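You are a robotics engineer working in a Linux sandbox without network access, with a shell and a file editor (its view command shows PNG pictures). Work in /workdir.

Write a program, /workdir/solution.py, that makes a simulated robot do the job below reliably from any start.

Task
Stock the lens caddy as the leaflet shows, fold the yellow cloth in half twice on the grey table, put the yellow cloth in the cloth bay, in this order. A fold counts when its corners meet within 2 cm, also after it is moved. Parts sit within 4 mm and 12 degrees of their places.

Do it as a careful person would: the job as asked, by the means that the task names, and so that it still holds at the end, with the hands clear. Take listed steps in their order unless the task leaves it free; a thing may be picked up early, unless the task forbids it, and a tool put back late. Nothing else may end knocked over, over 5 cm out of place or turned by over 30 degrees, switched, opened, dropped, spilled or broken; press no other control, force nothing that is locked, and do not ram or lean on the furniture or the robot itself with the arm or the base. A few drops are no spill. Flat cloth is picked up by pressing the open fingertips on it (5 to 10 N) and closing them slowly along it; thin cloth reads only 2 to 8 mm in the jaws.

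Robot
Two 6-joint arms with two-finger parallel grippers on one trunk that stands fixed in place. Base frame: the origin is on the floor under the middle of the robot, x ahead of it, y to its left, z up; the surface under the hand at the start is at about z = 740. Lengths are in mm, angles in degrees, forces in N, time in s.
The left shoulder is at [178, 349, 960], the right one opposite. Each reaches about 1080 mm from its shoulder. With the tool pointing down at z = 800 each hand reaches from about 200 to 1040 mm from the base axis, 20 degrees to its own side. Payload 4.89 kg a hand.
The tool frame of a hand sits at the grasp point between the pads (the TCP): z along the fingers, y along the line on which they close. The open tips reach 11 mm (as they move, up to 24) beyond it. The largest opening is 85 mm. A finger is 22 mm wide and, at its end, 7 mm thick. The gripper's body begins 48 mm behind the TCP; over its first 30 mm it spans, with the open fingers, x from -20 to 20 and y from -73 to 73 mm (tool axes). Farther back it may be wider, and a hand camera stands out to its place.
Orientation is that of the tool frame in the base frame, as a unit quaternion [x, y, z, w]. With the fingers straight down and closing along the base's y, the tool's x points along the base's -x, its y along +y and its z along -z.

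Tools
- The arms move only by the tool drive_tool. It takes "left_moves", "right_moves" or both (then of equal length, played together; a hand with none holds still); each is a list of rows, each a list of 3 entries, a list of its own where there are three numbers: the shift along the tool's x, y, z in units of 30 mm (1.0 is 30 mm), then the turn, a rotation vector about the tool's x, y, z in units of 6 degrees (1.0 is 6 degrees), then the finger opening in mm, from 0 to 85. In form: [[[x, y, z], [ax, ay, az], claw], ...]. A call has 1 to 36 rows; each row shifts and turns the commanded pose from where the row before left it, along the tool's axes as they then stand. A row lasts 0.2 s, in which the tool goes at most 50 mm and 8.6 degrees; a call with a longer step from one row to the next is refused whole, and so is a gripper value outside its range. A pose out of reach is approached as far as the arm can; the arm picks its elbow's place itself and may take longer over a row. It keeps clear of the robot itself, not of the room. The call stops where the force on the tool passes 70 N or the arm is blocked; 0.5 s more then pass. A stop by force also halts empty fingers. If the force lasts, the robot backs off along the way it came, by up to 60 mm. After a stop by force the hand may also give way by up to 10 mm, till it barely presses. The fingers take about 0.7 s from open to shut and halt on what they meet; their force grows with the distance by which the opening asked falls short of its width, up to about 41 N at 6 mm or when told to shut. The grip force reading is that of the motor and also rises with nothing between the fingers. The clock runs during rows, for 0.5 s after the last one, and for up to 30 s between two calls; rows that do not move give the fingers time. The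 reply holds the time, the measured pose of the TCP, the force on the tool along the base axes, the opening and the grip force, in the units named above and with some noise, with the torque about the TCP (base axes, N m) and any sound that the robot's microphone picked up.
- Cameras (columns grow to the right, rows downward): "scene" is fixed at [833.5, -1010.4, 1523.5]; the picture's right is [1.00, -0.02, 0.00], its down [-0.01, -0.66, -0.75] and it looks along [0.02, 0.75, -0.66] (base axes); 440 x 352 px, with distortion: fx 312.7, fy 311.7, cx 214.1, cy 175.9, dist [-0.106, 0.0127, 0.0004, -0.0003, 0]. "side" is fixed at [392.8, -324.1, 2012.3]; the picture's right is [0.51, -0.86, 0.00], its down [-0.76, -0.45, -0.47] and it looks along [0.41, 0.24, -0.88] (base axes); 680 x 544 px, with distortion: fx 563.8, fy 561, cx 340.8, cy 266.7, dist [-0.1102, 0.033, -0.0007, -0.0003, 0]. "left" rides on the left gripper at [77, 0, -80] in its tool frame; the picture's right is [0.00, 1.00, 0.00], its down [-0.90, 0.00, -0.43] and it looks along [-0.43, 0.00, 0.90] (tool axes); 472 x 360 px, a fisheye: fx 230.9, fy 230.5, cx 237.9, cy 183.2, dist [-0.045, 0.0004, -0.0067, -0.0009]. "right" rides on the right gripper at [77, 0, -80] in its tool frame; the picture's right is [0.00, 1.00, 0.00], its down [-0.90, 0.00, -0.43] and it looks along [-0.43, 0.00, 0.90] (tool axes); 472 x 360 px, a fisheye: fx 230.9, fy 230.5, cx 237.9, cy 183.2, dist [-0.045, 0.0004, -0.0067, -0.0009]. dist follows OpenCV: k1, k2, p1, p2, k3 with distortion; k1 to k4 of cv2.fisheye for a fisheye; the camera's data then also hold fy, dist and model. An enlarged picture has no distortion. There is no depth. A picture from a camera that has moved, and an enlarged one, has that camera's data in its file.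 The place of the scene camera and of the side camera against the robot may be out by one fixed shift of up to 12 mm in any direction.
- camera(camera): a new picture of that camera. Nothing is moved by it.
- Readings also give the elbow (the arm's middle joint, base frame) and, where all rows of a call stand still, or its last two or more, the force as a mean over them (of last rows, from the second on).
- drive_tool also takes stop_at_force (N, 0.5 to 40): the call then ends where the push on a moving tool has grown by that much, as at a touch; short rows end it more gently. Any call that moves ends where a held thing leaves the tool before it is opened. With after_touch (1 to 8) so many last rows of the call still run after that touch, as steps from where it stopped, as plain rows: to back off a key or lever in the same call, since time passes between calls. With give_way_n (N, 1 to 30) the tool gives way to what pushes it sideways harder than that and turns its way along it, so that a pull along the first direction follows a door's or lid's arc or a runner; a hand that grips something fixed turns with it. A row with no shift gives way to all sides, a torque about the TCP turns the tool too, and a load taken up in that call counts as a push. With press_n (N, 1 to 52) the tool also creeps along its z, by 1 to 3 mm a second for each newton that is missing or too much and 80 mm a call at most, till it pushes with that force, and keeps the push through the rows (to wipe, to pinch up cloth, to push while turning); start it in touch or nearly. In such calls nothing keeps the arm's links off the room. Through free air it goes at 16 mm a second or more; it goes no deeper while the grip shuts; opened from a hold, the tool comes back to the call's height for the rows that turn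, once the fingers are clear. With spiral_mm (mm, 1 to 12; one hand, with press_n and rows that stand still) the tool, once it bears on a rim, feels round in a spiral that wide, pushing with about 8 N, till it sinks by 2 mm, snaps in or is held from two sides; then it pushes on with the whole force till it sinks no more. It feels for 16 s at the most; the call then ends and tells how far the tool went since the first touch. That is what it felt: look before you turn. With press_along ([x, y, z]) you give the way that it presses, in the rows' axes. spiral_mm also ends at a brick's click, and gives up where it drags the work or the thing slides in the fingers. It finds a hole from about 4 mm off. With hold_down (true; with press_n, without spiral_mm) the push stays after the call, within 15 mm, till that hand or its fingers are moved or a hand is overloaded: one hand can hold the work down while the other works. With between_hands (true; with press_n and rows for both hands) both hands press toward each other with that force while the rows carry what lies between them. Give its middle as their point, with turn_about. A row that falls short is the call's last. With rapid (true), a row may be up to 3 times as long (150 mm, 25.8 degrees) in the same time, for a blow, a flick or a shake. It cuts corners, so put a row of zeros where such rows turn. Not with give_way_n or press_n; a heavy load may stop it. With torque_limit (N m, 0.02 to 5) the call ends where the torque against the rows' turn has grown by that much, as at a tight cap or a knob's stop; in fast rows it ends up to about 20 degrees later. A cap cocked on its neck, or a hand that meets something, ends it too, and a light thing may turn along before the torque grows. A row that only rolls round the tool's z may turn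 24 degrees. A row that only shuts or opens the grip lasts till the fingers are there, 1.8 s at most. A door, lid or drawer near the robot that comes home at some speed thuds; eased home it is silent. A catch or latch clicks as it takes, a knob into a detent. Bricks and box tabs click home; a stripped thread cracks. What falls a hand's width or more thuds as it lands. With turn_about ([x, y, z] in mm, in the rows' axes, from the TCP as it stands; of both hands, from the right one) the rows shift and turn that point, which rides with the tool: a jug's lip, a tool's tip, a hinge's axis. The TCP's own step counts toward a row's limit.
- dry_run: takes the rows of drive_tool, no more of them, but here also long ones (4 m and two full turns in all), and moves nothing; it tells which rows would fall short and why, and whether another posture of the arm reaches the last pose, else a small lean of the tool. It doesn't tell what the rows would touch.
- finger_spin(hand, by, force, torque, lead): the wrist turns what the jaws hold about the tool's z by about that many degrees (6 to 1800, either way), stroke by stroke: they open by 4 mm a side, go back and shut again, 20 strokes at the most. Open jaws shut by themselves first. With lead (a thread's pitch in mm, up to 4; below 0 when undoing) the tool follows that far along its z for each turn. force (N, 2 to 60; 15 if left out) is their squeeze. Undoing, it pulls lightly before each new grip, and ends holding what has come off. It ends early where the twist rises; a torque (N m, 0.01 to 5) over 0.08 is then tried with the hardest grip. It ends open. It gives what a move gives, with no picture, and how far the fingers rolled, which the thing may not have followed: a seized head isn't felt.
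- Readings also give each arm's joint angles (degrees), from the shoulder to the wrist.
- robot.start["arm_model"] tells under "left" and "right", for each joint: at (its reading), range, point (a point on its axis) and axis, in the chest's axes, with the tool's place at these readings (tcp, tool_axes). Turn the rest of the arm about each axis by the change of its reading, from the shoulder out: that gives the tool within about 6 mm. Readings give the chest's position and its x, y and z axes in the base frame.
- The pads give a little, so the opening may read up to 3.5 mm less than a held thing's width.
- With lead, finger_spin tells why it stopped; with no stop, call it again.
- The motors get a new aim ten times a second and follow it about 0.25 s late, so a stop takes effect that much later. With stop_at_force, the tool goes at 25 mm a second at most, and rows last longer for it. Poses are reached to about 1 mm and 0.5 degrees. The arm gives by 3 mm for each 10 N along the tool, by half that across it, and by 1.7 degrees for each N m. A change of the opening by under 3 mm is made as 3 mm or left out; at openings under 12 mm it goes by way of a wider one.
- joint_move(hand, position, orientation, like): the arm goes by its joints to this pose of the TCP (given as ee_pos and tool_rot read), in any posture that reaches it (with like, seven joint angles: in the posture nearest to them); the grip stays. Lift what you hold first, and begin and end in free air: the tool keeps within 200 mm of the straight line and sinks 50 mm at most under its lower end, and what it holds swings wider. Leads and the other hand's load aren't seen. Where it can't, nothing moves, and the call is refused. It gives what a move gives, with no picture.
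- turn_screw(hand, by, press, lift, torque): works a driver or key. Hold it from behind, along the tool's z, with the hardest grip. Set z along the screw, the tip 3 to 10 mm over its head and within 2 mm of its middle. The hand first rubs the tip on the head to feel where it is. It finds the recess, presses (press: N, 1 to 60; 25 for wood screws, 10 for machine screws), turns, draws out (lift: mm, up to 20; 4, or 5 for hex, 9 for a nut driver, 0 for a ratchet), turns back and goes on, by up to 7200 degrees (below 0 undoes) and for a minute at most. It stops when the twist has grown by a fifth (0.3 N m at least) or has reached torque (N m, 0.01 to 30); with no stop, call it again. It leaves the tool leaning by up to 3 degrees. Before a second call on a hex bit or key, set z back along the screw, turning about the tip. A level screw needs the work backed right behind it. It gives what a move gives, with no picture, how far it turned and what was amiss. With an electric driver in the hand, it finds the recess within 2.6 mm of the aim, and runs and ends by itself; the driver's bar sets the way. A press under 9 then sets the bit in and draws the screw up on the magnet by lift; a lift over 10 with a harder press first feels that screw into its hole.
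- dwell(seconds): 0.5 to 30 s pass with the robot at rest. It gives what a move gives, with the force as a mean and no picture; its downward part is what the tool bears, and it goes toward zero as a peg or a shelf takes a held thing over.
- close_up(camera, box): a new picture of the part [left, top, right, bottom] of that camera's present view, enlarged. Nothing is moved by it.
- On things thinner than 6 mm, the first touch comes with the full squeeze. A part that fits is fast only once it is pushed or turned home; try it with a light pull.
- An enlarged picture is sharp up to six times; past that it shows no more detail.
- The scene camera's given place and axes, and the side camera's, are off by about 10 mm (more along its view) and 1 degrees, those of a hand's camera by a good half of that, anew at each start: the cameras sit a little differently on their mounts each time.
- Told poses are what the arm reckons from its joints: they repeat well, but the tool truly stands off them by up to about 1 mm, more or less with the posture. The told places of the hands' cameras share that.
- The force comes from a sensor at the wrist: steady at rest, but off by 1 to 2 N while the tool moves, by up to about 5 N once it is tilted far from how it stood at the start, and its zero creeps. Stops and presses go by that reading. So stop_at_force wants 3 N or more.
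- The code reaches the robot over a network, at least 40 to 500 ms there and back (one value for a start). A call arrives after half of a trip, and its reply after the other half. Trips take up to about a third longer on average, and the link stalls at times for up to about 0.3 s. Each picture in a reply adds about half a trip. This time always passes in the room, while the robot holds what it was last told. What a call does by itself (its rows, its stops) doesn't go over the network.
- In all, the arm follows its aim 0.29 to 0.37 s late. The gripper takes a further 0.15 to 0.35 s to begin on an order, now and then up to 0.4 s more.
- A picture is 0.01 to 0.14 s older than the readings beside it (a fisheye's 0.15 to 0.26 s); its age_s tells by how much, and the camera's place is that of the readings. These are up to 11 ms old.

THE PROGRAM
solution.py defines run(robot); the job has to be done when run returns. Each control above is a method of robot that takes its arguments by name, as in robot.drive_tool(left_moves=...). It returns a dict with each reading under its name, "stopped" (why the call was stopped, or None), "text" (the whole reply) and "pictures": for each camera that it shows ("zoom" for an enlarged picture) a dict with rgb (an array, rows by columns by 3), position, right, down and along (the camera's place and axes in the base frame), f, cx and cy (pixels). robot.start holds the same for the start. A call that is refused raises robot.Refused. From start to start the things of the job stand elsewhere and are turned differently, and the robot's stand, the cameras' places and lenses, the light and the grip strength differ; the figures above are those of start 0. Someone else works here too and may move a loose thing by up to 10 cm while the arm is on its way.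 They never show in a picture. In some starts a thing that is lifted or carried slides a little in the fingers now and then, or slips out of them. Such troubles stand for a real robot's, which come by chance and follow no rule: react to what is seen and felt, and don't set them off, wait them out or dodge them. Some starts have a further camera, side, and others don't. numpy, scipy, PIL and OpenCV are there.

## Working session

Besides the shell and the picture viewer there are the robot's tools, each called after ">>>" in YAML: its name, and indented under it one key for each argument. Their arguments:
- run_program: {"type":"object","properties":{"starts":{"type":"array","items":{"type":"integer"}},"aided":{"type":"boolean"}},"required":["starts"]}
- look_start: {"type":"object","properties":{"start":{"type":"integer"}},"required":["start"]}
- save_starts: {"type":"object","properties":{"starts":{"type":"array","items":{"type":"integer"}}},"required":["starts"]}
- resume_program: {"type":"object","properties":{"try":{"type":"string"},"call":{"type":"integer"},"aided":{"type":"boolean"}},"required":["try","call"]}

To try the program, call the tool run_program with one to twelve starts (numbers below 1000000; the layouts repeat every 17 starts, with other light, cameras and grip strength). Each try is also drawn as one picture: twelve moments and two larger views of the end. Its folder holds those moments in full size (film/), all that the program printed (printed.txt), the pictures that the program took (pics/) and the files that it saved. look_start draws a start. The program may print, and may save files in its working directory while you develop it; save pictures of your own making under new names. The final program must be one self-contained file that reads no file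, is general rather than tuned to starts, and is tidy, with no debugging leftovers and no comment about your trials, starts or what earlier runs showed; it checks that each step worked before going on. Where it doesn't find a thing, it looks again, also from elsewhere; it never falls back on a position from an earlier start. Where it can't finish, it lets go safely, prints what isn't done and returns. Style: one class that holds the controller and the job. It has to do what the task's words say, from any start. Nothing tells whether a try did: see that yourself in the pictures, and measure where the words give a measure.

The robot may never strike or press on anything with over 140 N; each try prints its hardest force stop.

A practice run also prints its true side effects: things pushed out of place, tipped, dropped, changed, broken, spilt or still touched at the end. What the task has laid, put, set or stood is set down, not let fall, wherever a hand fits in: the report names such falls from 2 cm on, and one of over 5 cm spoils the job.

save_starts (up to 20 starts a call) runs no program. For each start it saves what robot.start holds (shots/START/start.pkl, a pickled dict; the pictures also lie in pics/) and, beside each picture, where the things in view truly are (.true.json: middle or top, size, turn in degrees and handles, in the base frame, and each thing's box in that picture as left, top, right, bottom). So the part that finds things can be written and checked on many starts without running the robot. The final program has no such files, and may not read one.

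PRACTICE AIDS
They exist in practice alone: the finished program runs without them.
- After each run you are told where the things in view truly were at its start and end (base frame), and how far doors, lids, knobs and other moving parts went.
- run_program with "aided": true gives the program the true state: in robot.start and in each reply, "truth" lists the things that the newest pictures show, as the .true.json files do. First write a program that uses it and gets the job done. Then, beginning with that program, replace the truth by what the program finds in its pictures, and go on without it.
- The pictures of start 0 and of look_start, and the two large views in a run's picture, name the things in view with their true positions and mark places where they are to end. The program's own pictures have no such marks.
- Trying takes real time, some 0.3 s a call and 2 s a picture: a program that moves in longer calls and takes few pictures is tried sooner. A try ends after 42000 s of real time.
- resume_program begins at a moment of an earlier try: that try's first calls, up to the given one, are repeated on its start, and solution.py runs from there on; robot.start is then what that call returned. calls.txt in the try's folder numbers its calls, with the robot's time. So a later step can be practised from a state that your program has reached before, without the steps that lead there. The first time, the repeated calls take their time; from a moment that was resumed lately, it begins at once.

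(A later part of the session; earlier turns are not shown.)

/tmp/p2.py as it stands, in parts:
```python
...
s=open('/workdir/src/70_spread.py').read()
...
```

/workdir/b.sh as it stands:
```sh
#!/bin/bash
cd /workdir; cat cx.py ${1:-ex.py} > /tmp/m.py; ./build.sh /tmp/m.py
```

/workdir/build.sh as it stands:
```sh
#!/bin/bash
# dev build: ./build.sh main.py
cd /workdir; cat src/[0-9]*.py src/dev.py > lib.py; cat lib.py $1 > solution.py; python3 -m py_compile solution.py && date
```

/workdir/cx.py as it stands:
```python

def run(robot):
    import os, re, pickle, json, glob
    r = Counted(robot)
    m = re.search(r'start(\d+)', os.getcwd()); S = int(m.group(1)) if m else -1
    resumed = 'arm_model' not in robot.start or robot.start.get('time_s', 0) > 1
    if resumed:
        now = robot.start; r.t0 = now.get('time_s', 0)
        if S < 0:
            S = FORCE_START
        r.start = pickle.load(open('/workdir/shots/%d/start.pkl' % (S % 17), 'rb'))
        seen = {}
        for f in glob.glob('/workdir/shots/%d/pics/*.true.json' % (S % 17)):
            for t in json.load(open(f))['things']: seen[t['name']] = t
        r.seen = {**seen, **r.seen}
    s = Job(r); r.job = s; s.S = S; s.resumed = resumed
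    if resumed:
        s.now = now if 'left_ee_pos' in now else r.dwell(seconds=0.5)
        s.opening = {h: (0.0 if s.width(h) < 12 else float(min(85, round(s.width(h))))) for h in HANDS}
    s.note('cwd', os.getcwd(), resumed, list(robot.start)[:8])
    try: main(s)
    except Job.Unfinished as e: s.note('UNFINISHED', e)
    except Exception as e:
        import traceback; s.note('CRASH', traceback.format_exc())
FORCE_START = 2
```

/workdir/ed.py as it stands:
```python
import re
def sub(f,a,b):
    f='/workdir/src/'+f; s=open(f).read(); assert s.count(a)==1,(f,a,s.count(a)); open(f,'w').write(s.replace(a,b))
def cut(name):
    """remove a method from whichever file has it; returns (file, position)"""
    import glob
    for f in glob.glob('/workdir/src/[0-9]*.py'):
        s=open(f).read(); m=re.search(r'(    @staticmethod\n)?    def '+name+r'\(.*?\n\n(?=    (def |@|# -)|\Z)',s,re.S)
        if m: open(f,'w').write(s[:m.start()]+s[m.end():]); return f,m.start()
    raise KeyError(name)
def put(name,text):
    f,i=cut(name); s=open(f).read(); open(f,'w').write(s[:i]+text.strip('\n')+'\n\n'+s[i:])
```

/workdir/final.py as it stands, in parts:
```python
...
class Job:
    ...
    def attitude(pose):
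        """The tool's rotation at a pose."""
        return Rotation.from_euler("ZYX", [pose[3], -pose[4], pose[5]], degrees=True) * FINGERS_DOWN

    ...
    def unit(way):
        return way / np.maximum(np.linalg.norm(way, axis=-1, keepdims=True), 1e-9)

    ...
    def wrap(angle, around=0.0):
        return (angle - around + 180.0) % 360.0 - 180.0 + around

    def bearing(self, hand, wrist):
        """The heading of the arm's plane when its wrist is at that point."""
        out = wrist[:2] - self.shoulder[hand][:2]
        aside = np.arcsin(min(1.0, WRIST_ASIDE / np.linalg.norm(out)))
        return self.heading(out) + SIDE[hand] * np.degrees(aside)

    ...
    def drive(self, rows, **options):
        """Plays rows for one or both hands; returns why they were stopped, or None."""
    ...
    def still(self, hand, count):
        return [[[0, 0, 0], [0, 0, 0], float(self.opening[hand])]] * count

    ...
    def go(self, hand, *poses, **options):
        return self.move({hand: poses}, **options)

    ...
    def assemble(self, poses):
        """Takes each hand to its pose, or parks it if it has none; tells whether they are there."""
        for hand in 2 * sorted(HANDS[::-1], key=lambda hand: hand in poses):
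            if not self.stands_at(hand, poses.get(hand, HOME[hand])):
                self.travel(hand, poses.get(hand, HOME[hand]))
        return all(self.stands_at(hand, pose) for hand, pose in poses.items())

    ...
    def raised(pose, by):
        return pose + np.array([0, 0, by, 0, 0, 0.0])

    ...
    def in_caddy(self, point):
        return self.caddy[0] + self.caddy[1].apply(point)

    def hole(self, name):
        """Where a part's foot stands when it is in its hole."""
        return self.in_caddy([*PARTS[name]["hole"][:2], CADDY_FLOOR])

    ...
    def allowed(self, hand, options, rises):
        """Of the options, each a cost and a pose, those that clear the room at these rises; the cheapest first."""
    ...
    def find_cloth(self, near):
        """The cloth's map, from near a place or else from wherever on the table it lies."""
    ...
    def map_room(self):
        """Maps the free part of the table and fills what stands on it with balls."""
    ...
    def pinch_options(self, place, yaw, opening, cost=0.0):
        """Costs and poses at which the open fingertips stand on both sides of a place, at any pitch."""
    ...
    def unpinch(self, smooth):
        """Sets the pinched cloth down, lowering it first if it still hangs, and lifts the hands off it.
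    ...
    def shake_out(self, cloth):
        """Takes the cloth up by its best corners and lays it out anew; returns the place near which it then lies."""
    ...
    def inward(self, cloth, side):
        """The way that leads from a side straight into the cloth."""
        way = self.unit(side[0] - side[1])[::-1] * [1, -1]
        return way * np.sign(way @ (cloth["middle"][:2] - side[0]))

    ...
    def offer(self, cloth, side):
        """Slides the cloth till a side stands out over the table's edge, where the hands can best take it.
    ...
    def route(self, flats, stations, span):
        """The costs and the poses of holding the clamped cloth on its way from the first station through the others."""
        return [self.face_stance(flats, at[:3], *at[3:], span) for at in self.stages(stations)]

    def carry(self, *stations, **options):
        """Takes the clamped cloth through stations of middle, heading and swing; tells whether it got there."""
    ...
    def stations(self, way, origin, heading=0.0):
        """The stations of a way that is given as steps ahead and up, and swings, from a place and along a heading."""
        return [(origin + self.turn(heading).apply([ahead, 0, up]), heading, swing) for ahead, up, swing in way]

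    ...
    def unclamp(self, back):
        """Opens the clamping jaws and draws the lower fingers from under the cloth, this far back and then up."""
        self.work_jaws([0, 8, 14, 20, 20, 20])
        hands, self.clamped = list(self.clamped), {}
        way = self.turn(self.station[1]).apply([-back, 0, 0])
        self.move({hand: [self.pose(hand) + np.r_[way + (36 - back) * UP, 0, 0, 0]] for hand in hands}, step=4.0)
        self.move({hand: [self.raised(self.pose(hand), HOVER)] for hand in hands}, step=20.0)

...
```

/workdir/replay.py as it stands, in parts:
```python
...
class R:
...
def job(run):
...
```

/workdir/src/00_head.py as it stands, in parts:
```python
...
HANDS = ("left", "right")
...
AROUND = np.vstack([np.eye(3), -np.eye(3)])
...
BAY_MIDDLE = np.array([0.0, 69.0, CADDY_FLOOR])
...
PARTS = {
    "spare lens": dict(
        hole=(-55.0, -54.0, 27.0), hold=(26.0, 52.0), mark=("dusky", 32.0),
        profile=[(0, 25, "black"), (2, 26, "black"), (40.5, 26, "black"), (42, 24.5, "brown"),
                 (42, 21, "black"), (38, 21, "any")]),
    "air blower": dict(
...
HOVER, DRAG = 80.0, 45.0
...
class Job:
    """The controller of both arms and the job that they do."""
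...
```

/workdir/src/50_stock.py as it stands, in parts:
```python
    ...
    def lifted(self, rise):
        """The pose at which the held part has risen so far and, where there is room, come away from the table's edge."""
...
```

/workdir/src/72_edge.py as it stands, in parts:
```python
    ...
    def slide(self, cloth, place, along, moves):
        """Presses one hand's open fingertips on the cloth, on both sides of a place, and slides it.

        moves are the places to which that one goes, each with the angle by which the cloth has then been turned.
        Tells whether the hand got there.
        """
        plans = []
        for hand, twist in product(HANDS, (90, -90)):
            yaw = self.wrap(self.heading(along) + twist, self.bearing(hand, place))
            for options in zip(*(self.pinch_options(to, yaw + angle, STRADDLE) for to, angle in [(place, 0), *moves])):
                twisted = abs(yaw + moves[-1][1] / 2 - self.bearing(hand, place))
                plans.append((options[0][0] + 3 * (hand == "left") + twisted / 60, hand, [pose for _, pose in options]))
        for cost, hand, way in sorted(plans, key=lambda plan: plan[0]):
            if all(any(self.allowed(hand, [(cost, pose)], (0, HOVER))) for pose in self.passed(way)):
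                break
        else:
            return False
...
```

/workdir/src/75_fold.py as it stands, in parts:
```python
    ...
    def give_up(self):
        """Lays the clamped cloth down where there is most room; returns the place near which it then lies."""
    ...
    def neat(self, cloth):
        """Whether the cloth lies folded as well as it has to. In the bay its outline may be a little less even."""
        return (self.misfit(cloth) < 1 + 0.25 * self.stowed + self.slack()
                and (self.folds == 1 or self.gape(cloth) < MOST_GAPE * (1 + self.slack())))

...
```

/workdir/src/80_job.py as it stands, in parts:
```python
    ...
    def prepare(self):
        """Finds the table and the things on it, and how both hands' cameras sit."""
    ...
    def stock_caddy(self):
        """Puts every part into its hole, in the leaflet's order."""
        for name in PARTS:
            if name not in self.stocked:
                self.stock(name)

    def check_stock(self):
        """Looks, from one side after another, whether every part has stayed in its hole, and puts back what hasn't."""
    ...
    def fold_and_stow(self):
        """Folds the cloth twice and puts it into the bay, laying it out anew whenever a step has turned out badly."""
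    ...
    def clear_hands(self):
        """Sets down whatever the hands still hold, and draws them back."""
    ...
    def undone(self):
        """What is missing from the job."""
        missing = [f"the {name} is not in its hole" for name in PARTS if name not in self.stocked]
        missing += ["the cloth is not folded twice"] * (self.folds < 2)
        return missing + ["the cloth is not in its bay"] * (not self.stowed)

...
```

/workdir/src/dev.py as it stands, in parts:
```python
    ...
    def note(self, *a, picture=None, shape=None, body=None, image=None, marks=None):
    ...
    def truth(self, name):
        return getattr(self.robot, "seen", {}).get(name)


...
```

```bash
cd /workdir; cat >> src/dev.py <<'EOF'
Job.dev_dips = lambda s, stations: False
EOF
cat > e22.py <<'EOF'
def main(s):
    import time
    t0 = time.time(); G = globals()
    Job.dev_late = lambda s: time.time() - t0 > 7800
    WALL0 = G['OVER_WALL']
    def variant(v):
        s.v = v
        G['STOW_ASIDE'], G['STOW_BACK'] = (32.0, 18.0) if v == 'C' else (0.0, 14.0)
        G['OVER_WALL'] = WALL0[:5] + ((-38, 32, -14), (-31, 14, -10)) if v == 'C' else WALL0
        G['STOW_TURN'] = {'A': 0.0, 'C': 180.0, 'B': 2 * s.wrap(-s.crease) - 360 * 0}[v]
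        if v == 'B': G['STOW_TURN'] = -2 * s.wrap(s.crease)
    plan = ['A', 'B', 'A', 'A', 'B', 'A'][s.S % 3:] * 3
    s.cycle = 0; s.v = None
    def step(s, step):
        Job.dev_shots = ('shut', 'hang', 'placed', 'drawn') if s.folds == 2 else ()
        G['TAB'] = 22.0 if s.folds == 2 and s.v == 'C' else 18.0
    Job.dev_step = step
    side0 = Job.side_to_take
    def side_to_take(s, cloth):
        if s.folds < 2: s.v = None
        elif s.v is None: variant(plan[s.cycle]); s.cycle += 1; s.note('VARIANT', s.v, s.open_heading, s.crease, G['STOW_TURN'])
        else: variant(s.v)
        return side0(s, cloth)
    Job.side_to_take = side_to_take
    def dips(s, stations):
        s.note('DIP', s.v, 0, stations[-1][0], stations[-1][1]); s.cl('dip'); s.pairs('dip')
        if s.v == 'C': return False
        h = stations[-1][1]; mid = stations[-1][0] - s.turn(h).apply([-35, 0, 14])
        up = s.stations(((-30, 45, -15), (20, 130, -28), (70, 170, -35), (120, 170, -35)), mid, h)
        for k in (1,):
            if not s.carry(*up, step=20.0, rest=3): return False
            s.cl('dip hang')
            s.carry(stations[4], step=20.0, rest=2); s.carry(*stations[5:], step=10.0, rest=2)
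            s.note('DIP', s.v, k, stations[-1][0], stations[-1][1]); s.cl('dip'); s.pairs('dip')
        if (s.S + s.cycle) % 3: return False
        origin = stations[0][0] - [-3, 0, 35]
        back = s.stations(((-25, 190, -35), (-30, 60, -35), (30, 40, -35), (130, 24, -40), (155, 10, -45)), origin)
        if None in [p for _, p in s.route(s.clamped, [stations[2], *back], 0)]: return False
        s.carry(*up[:3], stations[3], stations[2], step=20.0, rest=2)
        s.carry(*back[:2], step=20.0, rest=2); s.carry(*back[2:], step=14.0, rest=2)
        s.cl('returned'); s.unclamp(0)
        s.open_heading, s.crease, s.tries = 180 - s.open_heading, -s.crease, 0
        s.v = 'C'; s.note('VARIANT', 'C')
        return True
    Job.dev_dips = dips
    def pat(s):
        q = s.tq(); c = np.array(s.truth('yellow cloth')['centre'], float)
        top = q[q[:, 2].argmax()]; place = top + 13 * s.unit((c - top) * [1, 1, 0])
        for hand in HANDS:
            options = [o for yaw in range(-90, 91, 15) for o in s.pinch_options(place, s.bearing(hand, place) + yaw, 0.0, abs(yaw) / 30)]
            for cost, pose, _ in s.allowed(hand, options, (0, HOVER)):
                s.opening[hand] = 0.0
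                if not s.assemble({hand: s.raised(pose, HOVER)}): return
                s.cl('before pat'); s.pairs('before pat')
                s.go(hand, s.raised(pose, 25), step=15.0); s.go(hand, s.raised(pose, 2), step=5.0, stop_at_force=4)
                s.drive({hand: s.still(hand, 10)}, press_n=14); s.cl('patting')
                s.go(hand, s.raised(s.pose(hand), 14), step=2.5); s.go(hand, s.raised(s.pose(hand), HOVER), step=25.0, rest=3)
                s.cl('after pat'); s.pairs('after pat'); return
    s.prepare(); s.stock_caddy(); s.check_stock(); s.note('STOCKED', len(s.stocked), s.now['time_s'])
    for _ in range(8):
        try:
            s.fold_and_stow(); s.note('DONE', s.v); s.cl('DONE'); s.pairs('DONE'); s.shot('done', s.in_caddy(BAY_MIDDLE), 300)
            pat(s); cloth = s.find_cloth(s.in_caddy(BAY_MIDDLE)); s.neat(cloth)
            if time.time() - t0 > 6600: break
            G['TAB'] = 18.0; s.steps = []; s.shake_out(cloth)
        except Job.Unfinished as e: s.note('UNFINISHED', e)
        except Exception:
            import traceback; s.note('CRASH', traceback.format_exc())
            if s.pinched: s.unpinch(False)
            if s.clamped: s.give_up()
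        if s.dev_late(): break
    s.clear_hands()
    s.note('END', s.undone())
EOF
cat > t115.py <<'EOF'
# offline: can a packet be turned by 180 / 90 degrees and offered; lifted()
from replay import *
import time
for S in (108,109,112,115,116,118,119,113):
    j=job('051_start%d'%S); j.loud=0
    j.parts={n:(j.hole(n),Rotation.identity()) for n in PARTS}; tc=j.table.mean(0); j.leaflet=np.r_[tc+[47,-370],740]; j.map_room()
    j.folds=2; j.steps=[]
    for lane in (-100,-220):
      for turn in (0,90):
        mid=np.array([j.table[0][0]+95,lane,742.]); R=j.turn(3.0)
        cs=np.array([[-65,65,0],[65,65,0],[65,-65,0],[-65,-65,0],[-65,65,0.]]); o=np.vstack([np.linspace(a,b,130) for a,b in zip(cs,cs[1:])]); o=(R.apply(o)+mid)[:,:2]
        cloth=dict(outline=o,middle=mid); j.open_heading=138; j.crease=-135
        sides=j.sides(cloth); outward=j.turn(j.open_heading+j.crease+(-2*j.wrap(j.crease) if turn else 0)).apply(AROUND[0])[:2]
        side=min(sides,key=lambda s:j.inward(cloth,s)@outward)
        j.assemble=lambda poses: print('   way0',{h:p.round().tolist() for h,p in poses.items()},end=' ')
        t=time.time(); j.note=lambda *a,**k: print(S,lane,turn,(side.mean(0)-mid[:2]).round(),a[1],round(a[2],1),[np.round(x).tolist() for x in a[3:]][-1],end='') if a[0]=='slide' else None
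        j.offer(cloth,side); print(round(time.time()-t,1))
j.parts={n:(np.r_[j.seen[n]['centre'][:2],740.],Rotation.identity()) for n in PARTS}
for n in PARTS:
    pose,op=j.plan(n); j.pose=lambda h:j.raised(pose,10); j.held=n; j.opening['left']=PARTS[n]['hold'][1]-5
    back=j.attitude(pose).inv(); j.in_hand=(back.apply(j.parts[n][0]-pose[:3]),back)
    t=time.time(); print(n,(j.parts[n][0][:2]-j.table[0]).round(),(j.table[1]-j.parts[n][0][:2]).round(),(j.lifted(104)-j.pose('left')).round(),round(time.time()-t,2))
EOF
python3 t115.py
```

```text
108 -100 0 [65.  3.] left 4.0 [603.0, -100.0, 754.0, 0.0, 0.0, 0.0]   way0 {'left': [652.0, -100.0, 834.0, -177.0, 0.0, 0.0]} 1.6
108 -100 90 [  3. -65.] right 0.5 [603.0, -100.0, 754.0, -0.0, 0.0, 0.0]   way0 {'right': [652.0, -100.0, 834.0, 93.0, 0.0, 0.0]} 1.5
108 -220 0 [65.  3.] left 3.8 [603.0, -220.0, 754.0, 0.0, 0.0, 0.0]   way0 {'left': [652.0, -220.0, 834.0, -177.0, 0.0, 0.0]} 1.5
108 -220 90 [  3. -65.] right 0.7 [603.0, -220.0, 754.0, -0.0, 0.0, 0.0]   way0 {'right': [652.0, -220.0, 834.0, 93.0, 0.0, 0.0]} 1.7
109 -100 0 [65.  3.] left 3.8 [453.0, -100.0, 754.0, -0.0, 0.0, 0.0]   way0 {'left': [502.0, -100.0, 834.0, -177.0, 0.0, 0.0]} 2.8
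109 -100 90 [  3. -65.] right 0.4 [453.0, -100.0, 754.0, 0.0, 0.0, 0.0]   way0 {'right': [502.0, -100.0, 834.0, 93.0, 0.0, 0.0]} 2.7
109 -220 0 [65.  3.] left 3.7 [453.0, -220.0, 754.0, 0.0, 0.0, 0.0]   way0 {'left': [502.0, -220.0, 834.0, -177.0, 0.0, 0.0]} 2.5
109 -220 90 [  3. -65.] right 0.6 [453.0, -220.0, 754.0, -0.0, 0.0, 0.0]   way0 {'right': [502.0, -220.0, 834.0, 93.0, 0.0, 0.0]} 2.3
112 -100 0 [65.  3.] left 3.9 [553.0, -100.0, 754.0, -0.0, 0.0, 0.0]   way0 {'left': [602.0, -100.0, 834.0, -177.0, 0.0, 0.0]} 2.5
112 -100 90 [  3. -65.] right 0.5 [553.0, -100.0, 754.0, 0.0, 0.0, 0.0]   way0 {'right': [602.0, -100.0, 834.0, 93.0, 0.0, 0.0]} 1.9
112 -220 0 [65.  3.] left 3.8 [553.0, -220.0, 754.0, -0.0, 0.0, 0.0]   way0 {'left': [602.0, -220.0, 834.0, -177.0, 0.0, 0.0]} 2.3
112 -220 90 [  3. -65.] right 0.7 [553.0, -220.0, 754.0, 0.0, 0.0, 0.0]   way0 {'right': [602.0, -220.0, 834.0, 93.0, 0.0, 0.0]} 1.8
115 -100 0 [65.  3.] left 4.0 [603.0, -100.0, 754.0, 0.0, 0.0, 0.0]   way0 {'left': [652.0, -100.0, 834.0, -177.0, 0.0, 0.0]} 1.8
115 -100 90 [  3. -65.] right 0.5 [603.0, -100.0, 754.0, 0.0, 0.0, 0.0]   way0 {'right': [652.0, -100.0, 834.0, 93.0, 0.0, 0.0]} 1.7
115 -220 0 [65.  3.] left 3.8 [603.0, -220.0, 754.0, 0.0, 0.0, 0.0]   way0 {'left': [652.0, -220.0, 834.0, -177.0, 0.0, 0.0]} 1.8
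115 -220 90 [  3. -65.] right 0.7 [603.0, -220.0, 754.0, 0.0, 0.0, 0.0]   way0 {'right': [652.0, -220.0, 834.0, 93.0, 0.0, 0.0]} 2.0
116 -100 0 [65.  3.] left 3.9 [603.0, -100.0, 754.0, 0.0, 0.0, 0.0]   way0 {'left': [652.0, -100.0, 834.0, -177.0, 0.0, 0.0]} 2.7
116 -100 90 [  3. -65.] right 0.5 [603.0, -100.0, 754.0, 0.0, 0.0, 0.0]   way0 {'right': [652.0, -100.0, 834.0, 93.0, 0.0, 0.0]} 2.5
116 -220 0 [65.  3.] left 3.8 [603.0, -220.0, 754.0, 0.0, 0.0, 0.0]   way0 {'left': [652.0, -220.0, 834.0, -177.0, 0.0, 0.0]} 2.3
116 -220 90 [  3. -65.] right 0.7 [603.0, -220.0, 754.0, 0.0, 0.0, 0.0]   way0 {'right': [652.0, -220.0, 834.0, 93.0, 0.0, 0.0]} 2.7
118 -100 0 [65.  3.] left 3.9 [553.0, -100.0, 754.0, -0.0, 0.0, 0.0]   way0 {'left': [602.0, -100.0, 834.0, -177.0, 0.0, 0.0]} 3.0
118 -100 90 [  3. -65.] right 0.5 [553.0, -100.0, 754.0, -0.0, 0.0, 0.0]   way0 {'right': [602.0, -100.0, 834.0, 93.0, 0.0, 0.0]} 3.0
118 -220 0 [65.  3.] left 3.8 [553.0, -220.0, 754.0, -0.0, 0.0, 0.0]   way0 {'left': [602.0, -220.0, 834.0, -177.0, 0.0, 0.0]} 3.0
118 -220 90 [  3. -65.] right 0.7 [553.0, -220.0, 754.0, -0.0, 0.0, 0.0]   way0 {'right': [602.0, -220.0, 834.0, 93.0, 0.0, 0.0]} 2.9
119 -100 0 [65.  3.] left 4.0 [653.0, -100.0, 754.0, 0.0, 0.0, 0.0]   way0 {'left': [702.0, -100.0, 834.0, -177.0, 0.0, 0.0]} 3.0
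119 -100 90 [  3. -65.] right 0.5 [653.0, -100.0, 754.0, 0.0, 0.0, 0.0]   way0 {'right': [702.0, -100.0, 834.0, 93.0, 0.0, 0.0]} 2.3
2.1
119 -220 90 [  3. -65.] right 0.7 [653.0, -220.0, 754.0, 0.0, 0.0, 0.0]   way0 {'right': [702.0, -220.0, 834.0, 93.0, 0.0, 0.0]} 1.9
113 -100 0 [65.  3.] left 3.9 [553.0, -100.0, 754.0, -0.0, 0.0, 0.0]   way0 {'left': [602.0, -100.0, 834.0, -177.0, 0.0, 0.0]} 1.2
113 -100 90 [  3. -65.] right 0.5 [553.0, -100.0, 754.0, 0.0, 0.0, 0.0]   way0 {'right': [602.0, -100.0, 834.0, 93.0, 0.0, 0.0]} 1.6
113 -220 0 [65.  3.] left 3.8 [553.0, -220.0, 754.0, -0.0, 0.0, 0.0]   way0 {'left': [602.0, -220.0, 834.0, -177.0, 0.0, 0.0]} 2.0
113 -220 90 [  3. -65.] right 0.7 [553.0, -220.0, 754.0, 0.0, 0.0, 0.0]   way0 {'right': [602.0, -220.0, 834.0, 93.0, 0.0, 0.0]} 1.8
spare lens [ 91. 662.] [393. 508.] [ 19.   0. 104.   0.   0.   0.] 0.03
air blower [107. 839.] [377. 331.] [  3.   0. 104.   0.   0.   0.] 0.03
wipes tin [ 84. 959.] [400. 211.] [ 26.   0. 104.   0.   0.   0.] 0.04
lens fluid bottle [ 273. 1087.] [211.  83.] [  0. -27. 104.   0.   0.   0.] 0.04
swab tube [  63. 1060.] [421. 110.] [ 47.   0. 104.   0.   0.   0.] 0.04
lens brush [ 335. 1046.] [149. 124.] [  0.   0. 104.   0.   0.   0.] 0.04
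inspection torch [ 202. 1089.] [282.  81.] [  0. -29. 104.   0.   0.   0.] 0.04
```

```bash
cd /workdir; python3 - <<'EOF'
from ed import *
sub('72_edge.py',"        for hand, twist in product(HANDS, (90, -90)):\n","        for hand, twist in product(HANDS, (45, -45, 135, -135) if self.folds == 2 else (90, -90)):\n")
EOF
python3 t115.py | head -32 | cut -c1-170
```

```text
108 -100 0 [65.  3.] right 0.5 [603.0, -100.0, 754.0, 135.0, 0.0, 0.0]   way0 {'right': [652.0, -100.0, 834.0, -42.0, 0.0, 0.0]} 1.8
108 -100 90 [  3. -65.] right 0.3 [603.0, -100.0, 754.0, -45.0, 0.0, 0.0]   way0 {'right': [652.0, -100.0, 834.0, 48.0, 0.0, 0.0]} 1.7
108 -220 0 [65.  3.] right 0.7 [603.0, -220.0, 754.0, 135.0, 0.0, 0.0]   way0 {'right': [652.0, -220.0, 834.0, -42.0, 0.0, 0.0]} 1.7
108 -220 90 [  3. -65.] right 0.1 [603.0, -220.0, 754.0, -45.0, 0.0, 0.0]   way0 {'right': [652.0, -220.0, 834.0, 48.0, 0.0, 0.0]} 1.5
109 -100 0 [65.  3.] right 0.4 [453.0, -100.0, 754.0, 135.0, 0.0, 0.0]   way0 {'right': [502.0, -100.0, 834.0, -42.0, 0.0, 0.0]} 1.8
109 -100 90 [  3. -65.] right 0.3 [453.0, -100.0, 754.0, -45.0, 0.0, 0.0]   way0 {'right': [502.0, -100.0, 834.0, 48.0, 0.0, 0.0]} 1.8
109 -220 0 [65.  3.] right 0.6 [453.0, -220.0, 754.0, 135.0, 0.0, 0.0]   way0 {'right': [502.0, -220.0, 834.0, -42.0, 0.0, 0.0]} 1.6
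109 -220 90 [  3. -65.] right 0.1 [453.0, -220.0, 754.0, -45.0, 0.0, 0.0]   way0 {'right': [502.0, -220.0, 834.0, 48.0, 0.0, 0.0]} 1.6
112 -100 0 [65.  3.] right 0.5 [553.0, -100.0, 754.0, 135.0, 0.0, 0.0]   way0 {'right': [602.0, -100.0, 834.0, -42.0, 0.0, 0.0]} 1.8
112 -100 90 [  3. -65.] right 0.3 [553.0, -100.0, 754.0, -45.0, 0.0, 0.0]   way0 {'right': [602.0, -100.0, 834.0, 48.0, 0.0, 0.0]} 1.8
112 -220 0 [65.  3.] right 0.7 [553.0, -220.0, 754.0, 135.0, 0.0, 0.0]   way0 {'right': [602.0, -220.0, 834.0, -42.0, 0.0, 0.0]} 1.7
112 -220 90 [  3. -65.] right 0.1 [553.0, -220.0, 754.0, -45.0, 0.0, 0.0]   way0 {'right': [602.0, -220.0, 834.0, 48.0, 0.0, 0.0]} 1.7
115 -100 0 [65.  3.] right 0.5 [603.0, -100.0, 754.0, 135.0, 0.0, 0.0]   way0 {'right': [652.0, -100.0, 834.0, -42.0, 0.0, 0.0]} 1.8
115 -100 90 [  3. -65.] right 0.3 [603.0, -100.0, 754.0, -45.0, 0.0, 0.0]   way0 {'right': [652.0, -100.0, 834.0, 48.0, 0.0, 0.0]} 2.3
115 -220 0 [65.  3.] right 0.7 [603.0, -220.0, 754.0, 135.0, 0.0, 0.0]   way0 {'right': [652.0, -220.0, 834.0, -42.0, 0.0, 0.0]} 2.0
115 -220 90 [  3. -65.] right 0.1 [603.0, -220.0, 754.0, -45.0, 0.0, 0.0]   way0 {'right': [652.0, -220.0, 834.0, 48.0, 0.0, 0.0]} 2.4
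116 -100 0 [65.  3.] right 0.5 [603.0, -100.0, 754.0, 135.0, 0.0, 0.0]   way0 {'right': [652.0, -100.0, 834.0, -42.0, 0.0, 0.0]} 2.6
116 -100 90 [  3. -65.] right 0.3 [603.0, -100.0, 754.0, -45.0, 0.0, 0.0]   way0 {'right': [652.0, -100.0, 834.0, 48.0, 0.0, 0.0]} 2.5
116 -220 0 [65.  3.] right 0.7 [603.0, -220.0, 754.0, 135.0, 0.0, 0.0]   way0 {'right': [652.0, -220.0, 834.0, -42.0, 0.0, 0.0]} 2.8
116 -220 90 [  3. -65.] right 0.1 [603.0, -220.0, 754.0, -45.0, 0.0, 0.0]   way0 {'right': [652.0, -220.0, 834.0, 48.0, 0.0, 0.0]} 2.8
118 -100 0 [65.  3.] right 0.5 [553.0, -100.0, 754.0, 135.0, 0.0, 0.0]   way0 {'right': [602.0, -100.0, 834.0, -42.0, 0.0, 0.0]} 2.9
118 -100 90 [  3. -65.] right 0.3 [553.0, -100.0, 754.0, -45.0, 0.0, 0.0]   way0 {'right': [602.0, -100.0, 834.0, 48.0, 0.0, 0.0]} 2.6
118 -220 0 [65.  3.] right 0.7 [553.0, -220.0, 754.0, 135.0, 0.0, 0.0]   way0 {'right': [602.0, -220.0, 834.0, -42.0, 0.0, 0.0]} 1.9
118 -220 90 [  3. -65.] right 0.1 [553.0, -220.0, 754.0, -45.0, 0.0, 0.0]   way0 {'right': [602.0, -220.0, 834.0, 48.0, 0.0, 0.0]} 1.9
119 -100 0 [65.  3.] right 0.5 [653.0, -100.0, 754.0, 135.0, 0.0, 0.0]   way0 {'right': [702.0, -100.0, 834.0, -42.0, 0.0, 0.0]} 1.9
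119 -100 90 [  3. -65.] right 0.2 [653.0, -100.0, 754.0, -45.0, 0.0, 0.0]   way0 {'right': [702.0, -100.0, 834.0, 48.0, 0.0, 0.0]} 1.8
119 -220 0 [65.  3.] right 0.7 [653.0, -220.0, 754.0, 135.0, 0.0, 0.0]   way0 {'right': [702.0, -220.0, 834.0, -42.0, 0.0, 0.0]} 2.0
119 -220 90 [  3. -65.] right 0.1 [653.0, -220.0, 754.0, -45.0, 0.0, 0.0]   way0 {'right': [702.0, -220.0, 834.0, 48.0, 0.0, 0.0]} 2.0
113 -100 0 [65.  3.] right 0.5 [553.0, -100.0, 754.0, 135.0, 0.0, 0.0]   way0 {'right': [602.0, -100.0, 834.0, -42.0, 0.0, 0.0]} 1.2
113 -100 90 [  3. -65.] right 0.3 [553.0, -100.0, 754.0, -45.0, 0.0, 0.0]   way0 {'right': [602.0, -100.0, 834.0, 48.0, 0.0, 0.0]} 1.2
113 -220 0 [65.  3.] right 0.7 [553.0, -220.0, 754.0, 135.0, 0.0, 0.0]   way0 {'right': [602.0, -220.0, 834.0, -42.0, 0.0, 0.0]} 1.5
113 -220 90 [  3. -65.] right 0.1 [553.0, -220.0, 754.0, -45.0, 0.0, 0.0]   way0 {'right': [602.0, -220.0, 834.0, 48.0, 0.0, 0.0]} 1.8
```

```bash
cd /workdir; ./b.sh e22.py; python3 - <<'EOF'
import re
s=open('/workdir/solution.py').read()
print(len(s.split('\n')), 'dev_dips' in s)
EOF
```

```text
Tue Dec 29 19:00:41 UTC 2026
2946 True
```

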